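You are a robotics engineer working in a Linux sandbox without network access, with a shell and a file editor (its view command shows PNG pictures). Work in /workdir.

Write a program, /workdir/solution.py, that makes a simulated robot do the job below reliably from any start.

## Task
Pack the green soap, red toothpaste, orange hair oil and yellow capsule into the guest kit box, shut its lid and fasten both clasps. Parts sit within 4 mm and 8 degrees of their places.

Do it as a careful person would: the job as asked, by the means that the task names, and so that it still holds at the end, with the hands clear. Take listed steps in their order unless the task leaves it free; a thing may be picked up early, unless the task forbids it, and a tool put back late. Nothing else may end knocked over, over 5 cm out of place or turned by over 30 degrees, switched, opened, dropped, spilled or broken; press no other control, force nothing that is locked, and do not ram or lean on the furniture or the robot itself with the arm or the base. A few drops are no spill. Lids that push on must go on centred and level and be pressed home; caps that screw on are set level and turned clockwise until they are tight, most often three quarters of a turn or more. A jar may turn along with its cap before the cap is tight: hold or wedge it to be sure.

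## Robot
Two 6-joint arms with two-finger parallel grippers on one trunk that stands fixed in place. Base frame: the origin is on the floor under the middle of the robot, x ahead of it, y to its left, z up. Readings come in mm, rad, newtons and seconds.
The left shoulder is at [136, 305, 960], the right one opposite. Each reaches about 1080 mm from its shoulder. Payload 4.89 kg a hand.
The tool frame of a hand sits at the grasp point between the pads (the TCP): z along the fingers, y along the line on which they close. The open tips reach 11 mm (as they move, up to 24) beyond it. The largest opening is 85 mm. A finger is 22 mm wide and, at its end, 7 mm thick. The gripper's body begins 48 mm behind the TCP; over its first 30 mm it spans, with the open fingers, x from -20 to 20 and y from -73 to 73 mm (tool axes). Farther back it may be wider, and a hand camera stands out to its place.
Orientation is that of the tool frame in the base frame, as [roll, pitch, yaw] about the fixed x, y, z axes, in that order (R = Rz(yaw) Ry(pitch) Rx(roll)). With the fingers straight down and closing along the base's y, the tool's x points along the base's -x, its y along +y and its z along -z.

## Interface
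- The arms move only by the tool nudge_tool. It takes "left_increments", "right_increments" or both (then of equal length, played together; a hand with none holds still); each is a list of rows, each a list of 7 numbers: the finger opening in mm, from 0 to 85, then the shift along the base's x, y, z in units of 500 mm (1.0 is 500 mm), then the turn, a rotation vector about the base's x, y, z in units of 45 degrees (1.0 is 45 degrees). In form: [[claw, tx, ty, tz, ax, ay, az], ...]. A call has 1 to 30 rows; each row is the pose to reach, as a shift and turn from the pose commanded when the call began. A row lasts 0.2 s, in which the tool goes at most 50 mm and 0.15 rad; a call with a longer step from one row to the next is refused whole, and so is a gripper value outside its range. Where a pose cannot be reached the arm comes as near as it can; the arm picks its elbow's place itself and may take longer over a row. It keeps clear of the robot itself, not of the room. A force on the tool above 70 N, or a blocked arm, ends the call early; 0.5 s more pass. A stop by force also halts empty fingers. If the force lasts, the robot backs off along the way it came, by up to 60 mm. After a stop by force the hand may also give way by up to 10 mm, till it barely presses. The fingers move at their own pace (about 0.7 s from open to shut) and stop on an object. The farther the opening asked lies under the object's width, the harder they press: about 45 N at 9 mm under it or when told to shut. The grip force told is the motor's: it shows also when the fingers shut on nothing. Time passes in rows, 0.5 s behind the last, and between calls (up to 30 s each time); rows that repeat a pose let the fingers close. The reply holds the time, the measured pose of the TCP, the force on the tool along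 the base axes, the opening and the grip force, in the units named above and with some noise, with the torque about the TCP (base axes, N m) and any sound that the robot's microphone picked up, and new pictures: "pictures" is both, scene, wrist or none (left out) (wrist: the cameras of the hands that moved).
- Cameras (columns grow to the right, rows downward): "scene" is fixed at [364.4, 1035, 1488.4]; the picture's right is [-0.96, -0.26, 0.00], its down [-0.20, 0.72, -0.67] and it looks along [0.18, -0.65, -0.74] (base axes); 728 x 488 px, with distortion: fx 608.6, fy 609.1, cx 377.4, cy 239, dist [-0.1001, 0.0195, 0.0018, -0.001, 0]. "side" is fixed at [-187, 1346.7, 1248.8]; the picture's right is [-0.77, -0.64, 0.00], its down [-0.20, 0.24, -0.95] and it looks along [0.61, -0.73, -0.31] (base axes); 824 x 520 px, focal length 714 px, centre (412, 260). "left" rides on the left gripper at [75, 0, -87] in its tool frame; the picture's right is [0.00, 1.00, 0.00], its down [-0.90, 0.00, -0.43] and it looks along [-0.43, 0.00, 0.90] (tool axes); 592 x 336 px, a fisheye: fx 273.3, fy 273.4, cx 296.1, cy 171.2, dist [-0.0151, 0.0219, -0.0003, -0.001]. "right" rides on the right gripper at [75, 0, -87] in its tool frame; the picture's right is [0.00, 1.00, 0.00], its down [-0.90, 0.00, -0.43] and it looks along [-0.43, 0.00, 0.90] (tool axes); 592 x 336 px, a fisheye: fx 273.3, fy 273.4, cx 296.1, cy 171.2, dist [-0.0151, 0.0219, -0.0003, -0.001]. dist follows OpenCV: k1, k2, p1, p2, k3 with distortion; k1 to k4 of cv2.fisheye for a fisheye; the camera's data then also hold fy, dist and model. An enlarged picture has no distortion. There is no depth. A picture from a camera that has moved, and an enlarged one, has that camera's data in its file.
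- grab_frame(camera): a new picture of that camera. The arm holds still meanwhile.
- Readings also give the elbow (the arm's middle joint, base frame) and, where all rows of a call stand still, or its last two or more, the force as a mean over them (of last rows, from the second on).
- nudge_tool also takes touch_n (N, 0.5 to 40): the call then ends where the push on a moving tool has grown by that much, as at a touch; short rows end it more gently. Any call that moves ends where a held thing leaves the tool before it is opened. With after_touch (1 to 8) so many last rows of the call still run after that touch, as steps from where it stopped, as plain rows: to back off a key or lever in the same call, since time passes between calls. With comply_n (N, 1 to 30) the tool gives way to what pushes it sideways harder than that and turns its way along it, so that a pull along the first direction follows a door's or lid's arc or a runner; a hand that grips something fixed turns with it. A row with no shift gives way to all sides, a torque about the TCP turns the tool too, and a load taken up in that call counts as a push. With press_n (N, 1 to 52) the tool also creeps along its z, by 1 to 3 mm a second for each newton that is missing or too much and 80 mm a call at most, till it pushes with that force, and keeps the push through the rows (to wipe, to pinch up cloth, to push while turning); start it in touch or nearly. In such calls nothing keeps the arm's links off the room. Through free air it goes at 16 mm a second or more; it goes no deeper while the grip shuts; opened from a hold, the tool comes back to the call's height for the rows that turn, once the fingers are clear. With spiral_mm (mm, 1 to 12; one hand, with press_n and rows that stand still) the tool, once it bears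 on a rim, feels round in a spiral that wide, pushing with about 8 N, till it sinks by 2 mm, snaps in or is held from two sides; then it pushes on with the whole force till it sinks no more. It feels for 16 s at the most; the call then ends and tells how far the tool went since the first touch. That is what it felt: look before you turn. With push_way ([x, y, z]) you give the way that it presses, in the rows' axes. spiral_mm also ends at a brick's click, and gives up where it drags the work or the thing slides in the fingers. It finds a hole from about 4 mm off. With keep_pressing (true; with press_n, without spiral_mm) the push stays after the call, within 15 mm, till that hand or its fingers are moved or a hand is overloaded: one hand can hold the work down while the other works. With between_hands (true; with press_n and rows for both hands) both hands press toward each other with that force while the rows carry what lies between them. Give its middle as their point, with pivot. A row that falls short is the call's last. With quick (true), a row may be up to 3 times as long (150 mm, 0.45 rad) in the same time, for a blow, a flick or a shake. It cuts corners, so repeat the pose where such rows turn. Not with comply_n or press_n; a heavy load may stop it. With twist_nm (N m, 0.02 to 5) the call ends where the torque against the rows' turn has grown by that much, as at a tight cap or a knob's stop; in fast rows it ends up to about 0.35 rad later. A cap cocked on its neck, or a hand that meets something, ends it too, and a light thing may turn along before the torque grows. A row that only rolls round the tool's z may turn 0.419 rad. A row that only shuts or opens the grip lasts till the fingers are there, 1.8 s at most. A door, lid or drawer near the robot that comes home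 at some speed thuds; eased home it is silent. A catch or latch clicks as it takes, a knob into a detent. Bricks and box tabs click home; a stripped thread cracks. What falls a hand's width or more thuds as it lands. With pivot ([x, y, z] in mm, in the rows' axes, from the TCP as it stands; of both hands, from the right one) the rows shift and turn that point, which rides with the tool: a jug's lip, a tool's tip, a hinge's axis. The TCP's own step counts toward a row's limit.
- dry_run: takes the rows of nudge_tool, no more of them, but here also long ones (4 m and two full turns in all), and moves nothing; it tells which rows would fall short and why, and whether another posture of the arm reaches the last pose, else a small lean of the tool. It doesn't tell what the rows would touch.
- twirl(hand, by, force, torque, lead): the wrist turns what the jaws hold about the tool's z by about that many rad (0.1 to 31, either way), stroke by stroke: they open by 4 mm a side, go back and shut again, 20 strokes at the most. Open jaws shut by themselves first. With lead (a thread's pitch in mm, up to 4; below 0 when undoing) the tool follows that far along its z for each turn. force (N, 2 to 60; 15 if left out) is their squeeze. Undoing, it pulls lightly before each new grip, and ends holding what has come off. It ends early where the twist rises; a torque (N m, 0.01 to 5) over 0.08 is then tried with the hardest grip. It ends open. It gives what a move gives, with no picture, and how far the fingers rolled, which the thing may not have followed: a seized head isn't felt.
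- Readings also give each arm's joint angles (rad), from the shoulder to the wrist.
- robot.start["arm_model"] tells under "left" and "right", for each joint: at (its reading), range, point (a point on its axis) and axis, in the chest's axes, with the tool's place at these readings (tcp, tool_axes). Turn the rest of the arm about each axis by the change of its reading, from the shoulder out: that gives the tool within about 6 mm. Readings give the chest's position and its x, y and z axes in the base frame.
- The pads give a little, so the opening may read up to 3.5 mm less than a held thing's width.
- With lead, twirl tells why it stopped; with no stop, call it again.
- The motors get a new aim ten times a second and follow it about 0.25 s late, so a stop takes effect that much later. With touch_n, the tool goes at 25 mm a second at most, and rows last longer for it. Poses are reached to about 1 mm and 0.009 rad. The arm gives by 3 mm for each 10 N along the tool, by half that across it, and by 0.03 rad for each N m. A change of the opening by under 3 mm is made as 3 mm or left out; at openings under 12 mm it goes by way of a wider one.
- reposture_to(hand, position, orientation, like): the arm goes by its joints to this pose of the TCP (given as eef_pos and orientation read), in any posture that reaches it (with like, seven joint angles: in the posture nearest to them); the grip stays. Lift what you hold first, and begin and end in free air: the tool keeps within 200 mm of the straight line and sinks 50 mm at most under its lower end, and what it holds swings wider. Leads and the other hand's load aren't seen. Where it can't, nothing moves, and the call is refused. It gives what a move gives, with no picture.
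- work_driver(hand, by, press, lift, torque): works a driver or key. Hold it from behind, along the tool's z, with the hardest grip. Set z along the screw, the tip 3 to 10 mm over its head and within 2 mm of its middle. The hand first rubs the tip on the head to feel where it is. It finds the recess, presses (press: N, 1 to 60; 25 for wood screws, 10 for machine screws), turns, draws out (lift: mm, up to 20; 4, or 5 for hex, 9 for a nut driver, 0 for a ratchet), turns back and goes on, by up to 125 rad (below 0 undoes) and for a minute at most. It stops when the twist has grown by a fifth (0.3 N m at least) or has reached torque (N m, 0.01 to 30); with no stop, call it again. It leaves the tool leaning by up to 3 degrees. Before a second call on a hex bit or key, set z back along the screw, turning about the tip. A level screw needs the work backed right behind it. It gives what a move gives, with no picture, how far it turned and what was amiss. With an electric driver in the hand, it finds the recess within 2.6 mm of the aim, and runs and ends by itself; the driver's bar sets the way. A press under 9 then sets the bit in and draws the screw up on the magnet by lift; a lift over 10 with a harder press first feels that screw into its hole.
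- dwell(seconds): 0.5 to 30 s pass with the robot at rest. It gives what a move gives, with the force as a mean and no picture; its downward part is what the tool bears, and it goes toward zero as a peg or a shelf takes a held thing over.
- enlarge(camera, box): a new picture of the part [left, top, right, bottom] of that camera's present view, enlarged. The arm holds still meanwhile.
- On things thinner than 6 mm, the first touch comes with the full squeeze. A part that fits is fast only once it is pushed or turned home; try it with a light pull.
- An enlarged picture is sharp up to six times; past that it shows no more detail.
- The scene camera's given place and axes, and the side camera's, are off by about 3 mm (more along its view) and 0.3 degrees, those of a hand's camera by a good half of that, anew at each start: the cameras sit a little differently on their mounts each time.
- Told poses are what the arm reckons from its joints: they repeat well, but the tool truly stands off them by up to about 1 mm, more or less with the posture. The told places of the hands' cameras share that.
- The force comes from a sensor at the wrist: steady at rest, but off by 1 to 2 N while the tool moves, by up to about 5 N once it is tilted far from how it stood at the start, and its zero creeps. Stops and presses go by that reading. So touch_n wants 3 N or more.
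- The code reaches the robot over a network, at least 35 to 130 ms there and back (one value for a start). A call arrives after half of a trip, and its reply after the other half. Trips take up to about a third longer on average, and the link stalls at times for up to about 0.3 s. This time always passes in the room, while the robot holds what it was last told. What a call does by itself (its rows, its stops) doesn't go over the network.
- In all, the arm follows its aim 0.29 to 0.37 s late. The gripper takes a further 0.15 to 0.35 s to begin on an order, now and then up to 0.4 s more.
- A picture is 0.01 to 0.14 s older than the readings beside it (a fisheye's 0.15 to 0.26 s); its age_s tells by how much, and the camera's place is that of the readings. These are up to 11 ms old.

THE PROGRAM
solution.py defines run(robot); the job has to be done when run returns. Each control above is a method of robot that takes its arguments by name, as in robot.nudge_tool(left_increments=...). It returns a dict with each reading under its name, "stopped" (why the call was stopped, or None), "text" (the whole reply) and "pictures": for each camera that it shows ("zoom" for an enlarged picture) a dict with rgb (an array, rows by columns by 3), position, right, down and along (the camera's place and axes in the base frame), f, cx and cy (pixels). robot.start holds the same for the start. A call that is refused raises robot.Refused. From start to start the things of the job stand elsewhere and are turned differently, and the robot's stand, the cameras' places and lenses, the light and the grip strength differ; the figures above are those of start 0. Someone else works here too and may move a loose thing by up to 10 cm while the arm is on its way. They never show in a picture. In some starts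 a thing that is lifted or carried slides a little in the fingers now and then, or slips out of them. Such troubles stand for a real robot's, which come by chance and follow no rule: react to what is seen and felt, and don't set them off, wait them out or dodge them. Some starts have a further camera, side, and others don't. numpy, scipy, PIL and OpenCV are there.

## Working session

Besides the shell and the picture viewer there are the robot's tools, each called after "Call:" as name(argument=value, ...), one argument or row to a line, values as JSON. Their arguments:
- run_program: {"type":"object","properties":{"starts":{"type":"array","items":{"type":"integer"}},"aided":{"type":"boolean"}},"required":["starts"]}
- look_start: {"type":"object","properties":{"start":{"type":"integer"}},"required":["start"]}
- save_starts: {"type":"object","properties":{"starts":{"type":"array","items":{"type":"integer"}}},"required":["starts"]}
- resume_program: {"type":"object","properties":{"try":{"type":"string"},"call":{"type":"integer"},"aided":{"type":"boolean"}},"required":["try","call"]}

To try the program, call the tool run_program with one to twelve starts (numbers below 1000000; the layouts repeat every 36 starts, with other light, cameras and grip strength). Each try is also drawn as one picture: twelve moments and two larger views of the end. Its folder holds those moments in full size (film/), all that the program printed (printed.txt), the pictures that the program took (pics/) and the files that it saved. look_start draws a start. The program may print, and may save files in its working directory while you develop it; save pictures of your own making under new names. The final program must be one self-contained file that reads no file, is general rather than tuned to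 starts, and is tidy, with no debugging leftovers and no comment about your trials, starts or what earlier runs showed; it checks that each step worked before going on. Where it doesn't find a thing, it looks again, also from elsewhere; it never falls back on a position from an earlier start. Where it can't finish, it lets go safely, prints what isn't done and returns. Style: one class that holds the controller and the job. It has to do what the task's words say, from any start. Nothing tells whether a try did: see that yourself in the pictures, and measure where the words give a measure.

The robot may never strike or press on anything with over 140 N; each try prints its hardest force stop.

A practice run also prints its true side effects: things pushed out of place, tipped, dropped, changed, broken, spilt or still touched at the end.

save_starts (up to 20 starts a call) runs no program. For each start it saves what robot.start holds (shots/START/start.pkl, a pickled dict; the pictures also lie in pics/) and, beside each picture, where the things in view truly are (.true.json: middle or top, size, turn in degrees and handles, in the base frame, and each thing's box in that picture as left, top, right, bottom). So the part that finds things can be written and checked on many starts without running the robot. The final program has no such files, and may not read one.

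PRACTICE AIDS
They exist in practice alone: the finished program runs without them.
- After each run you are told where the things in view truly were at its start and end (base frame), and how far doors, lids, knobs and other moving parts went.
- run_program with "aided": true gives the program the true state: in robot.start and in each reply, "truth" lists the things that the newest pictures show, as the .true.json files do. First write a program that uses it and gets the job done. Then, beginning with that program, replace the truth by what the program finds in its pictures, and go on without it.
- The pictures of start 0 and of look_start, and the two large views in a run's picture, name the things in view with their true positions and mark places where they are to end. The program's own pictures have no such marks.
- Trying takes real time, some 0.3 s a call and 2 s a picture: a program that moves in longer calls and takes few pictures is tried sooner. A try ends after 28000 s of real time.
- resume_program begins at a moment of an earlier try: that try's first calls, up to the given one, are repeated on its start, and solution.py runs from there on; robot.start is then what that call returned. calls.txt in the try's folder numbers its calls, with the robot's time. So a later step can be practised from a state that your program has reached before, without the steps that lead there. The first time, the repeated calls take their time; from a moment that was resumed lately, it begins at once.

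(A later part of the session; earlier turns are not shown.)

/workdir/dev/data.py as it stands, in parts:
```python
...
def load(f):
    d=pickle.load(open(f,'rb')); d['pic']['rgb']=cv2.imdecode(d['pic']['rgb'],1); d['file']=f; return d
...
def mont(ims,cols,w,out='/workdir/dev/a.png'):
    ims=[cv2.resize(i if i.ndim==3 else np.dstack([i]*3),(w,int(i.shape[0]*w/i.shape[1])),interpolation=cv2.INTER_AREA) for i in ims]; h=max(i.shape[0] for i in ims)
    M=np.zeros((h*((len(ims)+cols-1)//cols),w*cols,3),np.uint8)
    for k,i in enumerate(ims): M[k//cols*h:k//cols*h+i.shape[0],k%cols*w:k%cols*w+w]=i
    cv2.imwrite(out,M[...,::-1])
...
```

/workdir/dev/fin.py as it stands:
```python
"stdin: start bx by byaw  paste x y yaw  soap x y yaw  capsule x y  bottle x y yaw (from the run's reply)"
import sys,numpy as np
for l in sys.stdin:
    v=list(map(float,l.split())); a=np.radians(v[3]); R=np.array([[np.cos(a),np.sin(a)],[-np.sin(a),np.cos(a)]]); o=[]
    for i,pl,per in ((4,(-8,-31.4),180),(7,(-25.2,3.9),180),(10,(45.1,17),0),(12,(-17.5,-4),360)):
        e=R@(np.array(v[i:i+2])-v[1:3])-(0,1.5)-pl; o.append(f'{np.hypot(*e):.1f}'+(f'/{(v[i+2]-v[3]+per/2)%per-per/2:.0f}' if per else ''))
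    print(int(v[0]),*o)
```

Call:
run_program(
  starts=[727427,39963,739049,835736,870824,434599,113892,401645,455185,397077,603130,857536],
)

```text
start 727427: the program ran to its end; ended at 330 s after 172 calls; force stops 0; side effects: none; picture: runs/032_start727427/film.png
truly, at the start (base frame, mm): guest kit box middle [620.0, -600.0, 756.0], turned -179.0 degrees; red toothpaste carton middle [608.0, -413.0, 749.0], turned 55.0 degrees; green wrapped soap middle [771.0, -402.0, 748.0], turned -17.0 degrees; yellow coffee capsule middle [358.0, -410.0, 753.0], turned 120.0 degrees; orange hair oil bottle middle [372.0, -595.0, 748.0], turned 15.0 degrees; leaflet middle [583.0, -779.0, 873.0], turned 179.0 degrees; guest box lid middle [620.0, -602.0, 780.0], turned to -0.0 degrees (shut 0.0, open 170.0)
truly, at the end (base frame, mm): guest kit box middle [620.0, -600.0, 756.0], turned -179.0 degrees; red toothpaste carton middle [628.0, -570.0, 753.0], turned 1.0 degrees; green wrapped soap middle [646.0, -605.0, 752.0], turned 1.0 degrees; yellow coffee capsule middle [576.0, -619.0, 757.0], turned 166.0 degrees; orange hair oil bottle middle [637.0, -597.0, 768.0], turned -179.0 degrees; right clasp middle [578.0, -553.0, 766.0], turned to -0.0 degrees (shut 0.0, open 95.0); ink pad middle [550.0, 580.0, 748.0], turned -90.0 degrees; packing slip pad middle [360.0, 650.0, 744.0], turned -94.0 degrees; guest box lid middle [621.0, -602.0, 780.0], turned to -0.0 degrees (shut 0.0, open 170.0)
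truly, parts that move: guest box lid turns from 0 (shut) to 170 (open) degrees: -0 at the start, -0 to 125.1 on the way, -0 at the end; right clasp turns from 0 (shut) to 95 (open) degrees: 95 at the start, -0 to 95 on the way, -0 at the end; left clasp turns from 0 (shut) to 95 (open) degrees: 95 at the start, -0 to 95 on the way, -0 at the end
The guest kit is packed and fastened.

start 39963: the program ran to its end; ended at 301 s after 170 calls; force stops 0; side effects: none; picture: runs/032_start39963/film.png
truly, at the start (base frame, mm): guest kit box middle [626.0, 99.0, 756.0], turned -33.0 degrees; red toothpaste carton middle [772.0, 254.0, 749.0], turned -99.0 degrees; green wrapped soap middle [939.0, 193.0, 748.0], turned -15.0 degrees; yellow coffee capsule middle [807.0, 9.0, 753.0], turned 3.0 degrees; orange hair oil bottle middle [554.0, -128.0, 748.0], turned 149.0 degrees; guest box lid middle [626.0, 101.0, 780.0], turned to -0.0 degrees (shut 0.0, open 170.0); leaflet middle [889.0, -132.0, 873.0], turned -135.0 degrees
truly, at the end (base frame, mm): guest kit box middle [628.0, 103.0, 756.0], turned -33.0 degrees; red toothpaste carton middle [605.0, 82.0, 753.0], turned -33.0 degrees; green wrapped soap middle [610.0, 119.0, 752.0], turned -33.0 degrees; yellow coffee capsule middle [674.0, 94.0, 757.0], turned 22.0 degrees; orange hair oil bottle middle [613.0, 108.0, 768.0], turned -33.0 degrees
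truly, parts that move: guest box lid turns from 0 (shut) to 170 (open) degrees: -0 at the start, -0 to 124.3 on the way, -0 at the end; left clasp turns from 0 (shut) to 95 (open) degrees: 95 at the start, -0 to 95 on the way, -0 at the end; right clasp turns from 0 (shut) to 95 (open) degrees: 95 at the start, -0 to 95 on the way, -0 at the end
open_lid: stopped in row 14 (left hand): the held thing left the tool; the commanded pose is now the measured one
The guest kit is packed and fastened.

start 739049: the program ran to its end; ended at 366 s after 182 calls; force stops 0; side effects: none; picture: runs/032_start739049/film.png
truly, at the start (base frame, mm): guest kit box middle [673.0, 130.0, 756.0], turned 153.0 degrees; red toothpaste carton middle [946.0, 142.0, 749.0], turned -47.0 degrees; green wrapped soap middle [734.0, -13.0, 748.0], turned -123.0 degrees; yellow coffee capsule middle [561.0, -177.0, 753.0], turned 113.0 degrees; orange hair oil bottle middle [612.0, -70.0, 748.0], turned 142.0 degrees; leaflet middle [858.0, -162.0, 873.0], turned -132.0 degrees; guest box lid middle [672.0, 129.0, 780.0], turned to -0.0 degrees (shut 0.0, open 170.0)
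truly, at the end (base frame, mm): guest kit box middle [675.0, 130.0, 756.0], turned 153.0 degrees; red toothpaste carton middle [695.0, 154.0, 753.0], turned -26.0 degrees; green wrapped soap middle [695.0, 114.0, 752.0], turned 153.0 degrees; yellow coffee capsule middle [626.0, 133.0, 757.0], turned 137.0 degrees; orange hair oil bottle middle [692.0, 126.0, 768.0], turned 153.0 degrees
truly, parts that move: guest box lid turns from 0 (shut) to 170 (open) degrees: -0 at the start, -0 to 125.6 on the way, -0 at the end; left clasp turns from 0 (shut) to 95 (open) degrees: 95 at the start, -0 to 95 on the way, -0 at the end; right clasp turns from 0 (shut) to 95 (open) degrees: 95 at the start, -0 to 95 on the way, -0 at the end
The guest kit is packed and fastened.

start 835736: the program ran to its end; ended at 338 s after 181 calls; force stops 0; side effects: none; picture: runs/032_start835736/film.png
truly, at the start (base frame, mm): guest kit box middle [698.0, -40.0, 756.0], turned 42.0 degrees; red toothpaste carton middle [773.0, 173.0, 749.0], turned -113.0 degrees; green wrapped soap middle [799.0, 67.0, 748.0], turned -172.0 degrees; yellow coffee capsule middle [596.0, -156.0, 753.0], turned -14.0 degrees; orange hair oil bottle middle [513.0, 6.0, 748.0], turned 60.0 degrees; leaflet middle [846.0, -152.0, 873.0], turned -129.0 degrees; guest box lid middle [697.0, -39.0, 780.0], turned to -0.0 degrees (shut 0.0, open 170.0)
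truly, at the end (base frame, mm): guest kit box middle [698.0, -43.0, 756.0], turned 42.0 degrees; red toothpaste carton middle [712.0, -71.0, 753.0], turned -138.0 degrees; green wrapped soap middle [676.0, -56.0, 752.0], turned -137.0 degrees; yellow coffee capsule middle [718.0, 2.0, 757.0], turned 85.0 degrees; orange hair oil bottle middle [687.0, -57.0, 768.0], turned 42.0 degrees
truly, parts that move: guest box lid turns from 0 (shut) to 170 (open) degrees: -0 at the start, -0 to 124.6 on the way, -0 at the end; right clasp turns from 0 (shut) to 95 (open) degrees: 95 at the start, -0 to 95 on the way, -0 at the end; left clasp turns from 0 (shut) to 95 (open) degrees: 95 at the start, -0 to 95 on the way, -0 at the end
The guest kit is packed and fastened.

start 870824: the program ran to its end; ended at 291 s after 157 calls; force stops 0; side effects: none; picture: runs/032_start870824/film.png
truly, at the start (base frame, mm): guest kit box middle [601.0, -9.0, 756.0], turned -136.0 degrees; red toothpaste carton middle [696.0, 184.0, 749.0], turned 35.0 degrees; green wrapped soap middle [829.0, 343.0, 748.0], turned -169.0 degrees; yellow coffee capsule middle [543.0, 121.0, 753.0], turned -46.0 degrees; orange hair oil bottle middle [464.0, -61.0, 748.0], turned -79.0 degrees; guest box lid middle [602.0, -11.0, 780.0], turned to -0.0 degrees (shut 0.0, open 170.0); leaflet middle [765.0, -134.0, 873.0], turned -139.0 degrees
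truly, at the end (base frame, mm): guest kit box middle [590.0, 1.0, 756.0], turned -138.0 degrees; red toothpaste carton middle [574.0, 28.0, 753.0], turned 42.0 degrees; green wrapped soap middle [611.0, 14.0, 752.0], turned -138.0 degrees; yellow coffee capsule middle [569.0, -42.0, 757.0], turned -130.0 degrees; orange hair oil bottle middle [600.0, 15.0, 768.0], turned -138.0 degrees
truly, parts that move: guest box lid turns from 0 (shut) to 170 (open) degrees: -0 at the start, -0 to 125.5 on the way, -0 at the end; left clasp turns from 0 (shut) to 95 (open) degrees: 95 at the start, -0 to 95 on the way, -0 at the end; right clasp turns from 0 (shut) to 95 (open) degrees: 95 at the start, -0 to 95 on the way, -0 at the end
The guest kit is packed and fastened.

start 434599: the program ran to its end; ended at 346 s after 175 calls; force stops 0; side effects: none; picture: runs/032_start434599/film.png
truly, at the start (base frame, mm): guest kit box middle [502.0, -550.0, 756.0], turned 10.0 degrees; red toothpaste carton middle [676.0, -433.0, 749.0], turned 102.0 degrees; green wrapped soap middle [793.0, -508.0, 748.0], turned -177.0 degrees; yellow coffee capsule middle [453.0, -391.0, 753.0], turned 53.0 degrees; orange hair oil bottle middle [326.0, -503.0, 748.0], turned 136.0 degrees; guest box lid middle [502.0, -548.0, 780.0], turned to -0.0 degrees (shut 0.0, open 170.0); leaflet middle [482.0, -760.0, 873.0], turned 180.0 degrees
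truly, at the end (base frame, mm): guest kit box middle [502.0, -549.0, 756.0], turned 10.0 degrees; red toothpaste carton middle [498.0, -579.0, 753.0], turned 11.0 degrees; green wrapped soap middle [478.0, -548.0, 752.0], turned -169.0 degrees; yellow coffee capsule middle [544.0, -522.0, 757.0], turned 115.0 degrees; orange hair oil bottle middle [486.0, -555.0, 768.0], turned 11.0 degrees; guest box lid middle [502.0, -547.0, 780.0], turned to -0.0 degrees (shut 0.0, open 170.0); left clasp middle [469.0, -604.0, 766.0], turned to -0.0 degrees (shut 0.0, open 95.0); ink pad middle [500.0, 580.0, 748.0], turned -90.0 degrees; leaflet middle [482.0, -760.0, 873.0], turned 180.0 degrees
truly, parts that move: guest box lid turns from 0 (shut) to 170 (open) degrees: -0 at the start, -0 to 125.1 on the way, -0 at the end; right clasp turns from 0 (shut) to 95 (open) degrees: 95 at the start, -0 to 95 on the way, -0 at the end; left clasp turns from 0 (shut) to 95 (open) degrees: 95 at the start, -0 to 95 on the way, -0 at the end
The guest kit is packed and fastened.

start 113892: the program ran to its end; ended at 385 s after 194 calls; force stops 0; side effects: none; picture: runs/032_start113892/film.png
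truly, at the start (base frame, mm): guest kit box middle [636.0, 32.0, 756.0], turned -115.0 degrees; red toothpaste carton middle [774.0, 214.0, 749.0], turned 79.0 degrees; green wrapped soap middle [970.0, 134.0, 748.0], turned -81.0 degrees; yellow coffee capsule middle [647.0, -146.0, 753.0], turned -162.0 degrees; orange hair oil bottle middle [736.0, -67.0, 748.0], turned 21.0 degrees; leaflet middle [876.0, -155.0, 873.0], turned -135.0 degrees; guest box lid middle [638.0, 31.0, 780.0], turned to -0.0 degrees (shut 0.0, open 170.0); right clasp middle [567.0, 18.0, 780.0], turned to 95.0 degrees (shut 0.0, open 95.0)
truly, at the end (base frame, mm): guest kit box middle [642.0, 29.0, 756.0], turned -115.0 degrees; red toothpaste carton middle [619.0, 50.0, 753.0], turned 65.0 degrees; green wrapped soap middle [658.0, 50.0, 752.0], turned -115.0 degrees; yellow coffee capsule middle [639.0, -20.0, 757.0], turned 112.0 degrees; orange hair oil bottle middle [646.0, 46.0, 768.0], turned -115.0 degrees
truly, parts that move: guest box lid turns from 0 (shut) to 170 (open) degrees: -0 at the start, -0 to 122.4 on the way, -0 at the end; right clasp turns from 0 (shut) to 95 (open) degrees: 95 at the start, -0 to 95 on the way, -0 at the end; left clasp turns from 0 (shut) to 95 (open) degrees: 95 at the start, -0 to 95 on the way, -0 at the end
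fill: stopped in row 3 (left hand): the held thing left the tool; the commanded pose is now the measured one
The guest kit is packed and fastened.

start 401645: the program ran to its end; ended at 342 s after 158 calls; force stops 0; side effects: none; picture: runs/032_start401645/film.png
truly, at the start (base frame, mm): guest kit box middle [727.0, 81.0, 756.0], turned 114.0 degrees; red toothpaste carton middle [598.0, 207.0, 749.0], turned -151.0 degrees; green wrapped soap middle [856.0, 172.0, 748.0], turned 166.0 degrees; yellow coffee capsule middle [504.0, -64.0, 753.0], turned 58.0 degrees; orange hair oil bottle middle [531.0, 97.0, 748.0], turned -64.0 degrees; right clasp middle [762.0, 142.0, 780.0], turned to 95.0 degrees (shut 0.0, open 95.0); guest box lid middle [725.0, 81.0, 780.0], turned to -0.0 degrees (shut 0.0, open 170.0); leaflet middle [904.0, -37.0, 873.0], turned -138.0 degrees
truly, at the end (base frame, mm): guest kit box middle [733.0, 81.0, 756.0], turned 113.0 degrees; red toothpaste carton middle [764.0, 84.0, 753.0], turned 112.0 degrees; green wrapped soap middle [739.0, 55.0, 752.0], turned 113.0 degrees; yellow coffee capsule middle [699.0, 115.0, 757.0], turned 45.0 degrees; orange hair oil bottle middle [743.0, 66.0, 768.0], turned 113.0 degrees
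truly, parts that move: right clasp turns from 0 (shut) to 95 (open) degrees: 95 at the start, -0 to 95 on the way, -0 at the end; guest box lid turns from 0 (shut) to 170 (open) degrees: -0 at the start, -0 to 124.4 on the way, -0 at the end; left clasp turns from 0 (shut) to 95 (open) degrees: 95 at the start, -0 to 95 on the way, -0 at the end
The guest kit is packed and fastened.

start 455185: the program ran to its end; ended at 367 s after 189 calls; force stops 0; side effects: none; picture: runs/032_start455185/film.png
truly, at the start (base frame, mm): guest kit box middle [724.0, 34.0, 756.0], turned 106.0 degrees; red toothpaste carton middle [745.0, 191.0, 749.0], turned 160.0 degrees; green wrapped soap middle [795.0, 287.0, 748.0], turned 24.0 degrees; yellow coffee capsule middle [598.0, -132.0, 753.0], turned 72.0 degrees; orange hair oil bottle middle [603.0, -17.0, 748.0], turned -61.0 degrees; guest box lid middle [723.0, 34.0, 780.0], turned to -0.0 degrees (shut 0.0, open 170.0); leaflet middle [931.0, -85.0, 873.0], turned -138.0 degrees
truly, at the end (base frame, mm): guest kit box middle [720.0, 43.0, 756.0], turned 107.0 degrees; red toothpaste carton middle [751.0, 45.0, 753.0], turned 107.0 degrees; green wrapped soap middle [722.0, 18.0, 752.0], turned -73.0 degrees; yellow coffee capsule middle [689.0, 81.0, 757.0], turned 49.0 degrees; orange hair oil bottle middle [729.0, 27.0, 768.0], turned 107.0 degrees
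truly, parts that move: guest box lid turns from 0 (shut) to 170 (open) degrees: -0 at the start, -0 to 124.8 on the way, -0 at the end; left clasp turns from 0 (shut) to 95 (open) degrees: 95 at the start, -0 to 95 on the way, -0 at the end; right clasp turns from 0 (shut) to 95 (open) degrees: 95 at the start, -0 to 95 on the way, -0 at the end
The guest kit is packed and fastened.

start 397077: the program ran to its end; ended at 302 s after 155 calls; force stops 0; side effects: none; picture: runs/032_start397077/film.png
truly, at the start (base frame, mm): guest kit box middle [777.0, 360.0, 756.0], turned 40.0 degrees; red toothpaste carton middle [622.0, 188.0, 749.0], turned -142.0 degrees; green wrapped soap middle [866.0, 192.0, 748.0], turned 147.0 degrees; yellow coffee capsule middle [765.0, 179.0, 753.0], turned 157.0 degrees; orange hair oil bottle middle [483.0, 13.0, 748.0], turned 79.0 degrees; leaflet middle [887.0, -55.0, 873.0], turned -138.0 degrees; guest box lid middle [776.0, 361.0, 780.0], turned to -0.0 degrees (shut 0.0, open 170.0)
truly, at the end (base frame, mm): guest kit box middle [778.0, 360.0, 756.0], turned 39.0 degrees; red toothpaste carton middle [791.0, 332.0, 753.0], turned -141.0 degrees; green wrapped soap middle [756.0, 348.0, 752.0], turned -141.0 degrees; yellow coffee capsule middle [801.0, 403.0, 757.0], turned -111.0 degrees; orange hair oil bottle middle [767.0, 347.0, 768.0], turned 39.0 degrees
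truly, parts that move: guest box lid turns from 0 (shut) to 170 (open) degrees: -0 at the start, -0 to 125.5 on the way, -0 at the end; right clasp turns from 0 (shut) to 95 (open) degrees: 95 at the start, -0 to 95 on the way, -0 at the end; left clasp turns from 0 (shut) to 95 (open) degrees: 95 at the start, -0 to 95 on the way, -0 at the end
The guest kit is packed and fastened.

start 603130: the program ran to its end; ended at 323 s after 168 calls; force stops 0; side effects: none; picture: runs/032_start603130/film.png
truly, at the start (base frame, mm): guest kit box middle [710.0, -38.0, 756.0], turned -13.0 degrees; red toothpaste carton middle [923.0, 159.0, 749.0], turned -51.0 degrees; green wrapped soap middle [856.0, 52.0, 748.0], turned -149.0 degrees; yellow coffee capsule middle [601.0, -137.0, 753.0], turned -73.0 degrees; orange hair oil bottle middle [802.0, 140.0, 748.0], turned -176.0 degrees; leaflet middle [876.0, -155.0, 873.0], turned -135.0 degrees; guest box lid middle [710.0, -37.0, 780.0], turned to -0.0 degrees (shut 0.0, open 170.0)
truly, at the end (base frame, mm): guest kit box middle [711.0, -36.0, 756.0], turned -14.0 degrees; red toothpaste carton middle [696.0, -63.0, 753.0], turned -14.0 degrees; green wrapped soap middle [688.0, -25.0, 752.0], turned 166.0 degrees; yellow coffee capsule middle [759.0, -29.0, 757.0], turned -35.0 degrees; orange hair oil bottle middle [694.0, -35.0, 768.0], turned -14.0 degrees
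truly, parts that move: guest box lid turns from 0 (shut) to 170 (open) degrees: -0 at the start, -0 to 123.9 on the way, -0 at the end; right clasp turns from 0 (shut) to 95 (open) degrees: 95 at the start, -0 to 95 on the way, -0 at the end; left clasp turns from 0 (shut) to 95 (open) degrees: 95 at the start, -0 to 95 on the way, -0 at the end
The guest kit is packed and fastened.

start 857536: the program ran to its end; ended at 330 s after 165 calls; force stops 0; side effects: none; picture: runs/032_start857536/film.png
truly, at the start (base frame, mm): guest kit box middle [671.0, 160.0, 756.0], turned 66.0 degrees; red toothpaste carton middle [731.0, 371.0, 749.0], turned -133.0 degrees; green wrapped soap middle [817.0, 254.0, 748.0], turned 58.0 degrees; yellow coffee capsule middle [493.0, 108.0, 753.0], turned 49.0 degrees; orange hair oil bottle middle [482.0, -16.0, 748.0], turned -160.0 degrees; leaflet middle [813.0, -51.0, 873.0], turned -132.0 degrees; guest box lid middle [670.0, 161.0, 780.0], turned to -0.0 degrees (shut 0.0, open 170.0)
truly, at the end (base frame, mm): guest kit box middle [671.0, 160.0, 756.0], turned 65.0 degrees; red toothpaste carton middle [695.0, 140.0, 753.0], turned -114.0 degrees; green wrapped soap middle [655.0, 139.0, 752.0], turned 65.0 degrees; yellow coffee capsule middle [672.0, 209.0, 757.0], turned -13.0 degrees; orange hair oil bottle middle [666.0, 144.0, 768.0], turned 66.0 degrees
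truly, parts that move: guest box lid turns from 0 (shut) to 170 (open) degrees: -0 at the start, -0 to 124.2 on the way, -0 at the end; right clasp turns from 0 (shut) to 95 (open) degrees: 95 at the start, -0 to 95 on the way, -0 at the end; left clasp turns from 0 (shut) to 95 (open) degrees: 95 at the start, -0 to 95 on the way, -0 at the end
The guest kit is packed and fastened.
```

```bash
cd /workdir && python dev/fin.py <<'E'
727427 620 -600 -179 628 -570 1 646 -605 1 576 -619 637 -597 -179
39963 628 103 -33 605 82 -33 610 119 -33 674 94 613 108 -33
739049 675 130 153 695 154 -26 695 114 153 626 133 692 126 153
835736 698 -43 42 712 -71 -138 676 -56 -137 718 2 687 -57 42
870824 590 1 -138 574 28 42 611 14 -138 569 -42 600 15 -138
434599 502 -549 10 498 -579 11 478 -548 -169 544 -522 486 -555 11
113892 642 29 -115 619 50 65 658 50 -115 639 -20 646 46 -115
401645 733 81 113 764 84 112 739 55 113 699 115 743 66 113
455185 720 43 107 751 45 107 722 18 -73 689 81 729 27 107
397077 778 360 39 791 332 -141 756 348 -141 801 403 767 347 39
603130 711 -36 -14 696 -63 -14 688 -25 166 759 -29 694 -35 -14
857536 671 160 65 695 140 -114 655 139 65 672 209 666 144 66
E
cmp solution.py runs/032_start39963/solution.py && echo same
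cd dev; python - <<'E'
from data import *
ims=[]
for r in ('032_start39963','032_start113892'):
    fs=sorted(glob.glob(f'/workdir/runs/{r}/pics/*_zoom.png'))
    z=[json.load(open(f[:-3]+'json'))['position'][2] for f in fs]
    k=[i for i in range(3,len(fs)) if z[i]>1200]; print(r,k,len(fs))
    k=k[0] if k else len(fs)-16
    ims+=[cv2.imread(fs[i])[...,::-1] for i in (k-1,k,k+2,len(fs)-3)]
mont(ims,4,390)
E
```

```text
727427 0.5/0 0.7/0 0.8 0.5/0
39963 0.3/0 2.3/0 1.9 2.6/0
739049 1.2/1 0.3/0 1.1 1.7/0
835736 0.4/0 0.4/1 1.6 0.5/0
870824 2.0/0 1.3/0 0.9 1.4/0
434599 1.6/1 1.8/1 1.2 0.9/1
113892 1.3/0 0.6/0 0.8 1.1/0
401645 1.4/-1 1.3/0 0.7 0.9/0
455185 0.9/0 0.7/0 0.3 1.5/0
397077 0.5/0 1.0/0 0.5 1.0/0
603130 0.1/0 0.4/0 0.2 1.0/0
857536 0.3/1 0.6/0 1.3 0.9/1
same
032_start39963 [11] 41
032_start113892 [17] 45
```

View /workdir/dev/a.png

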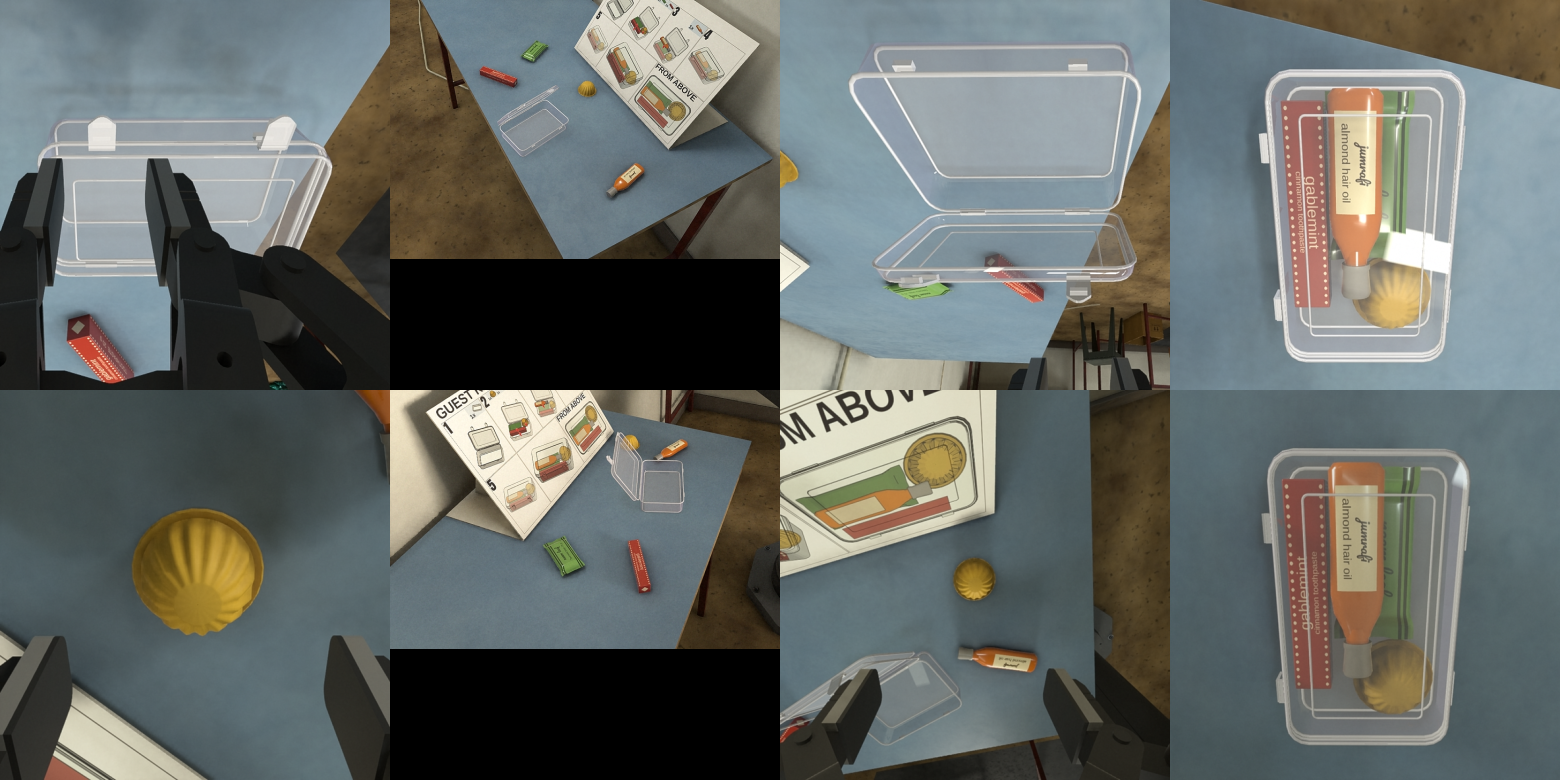

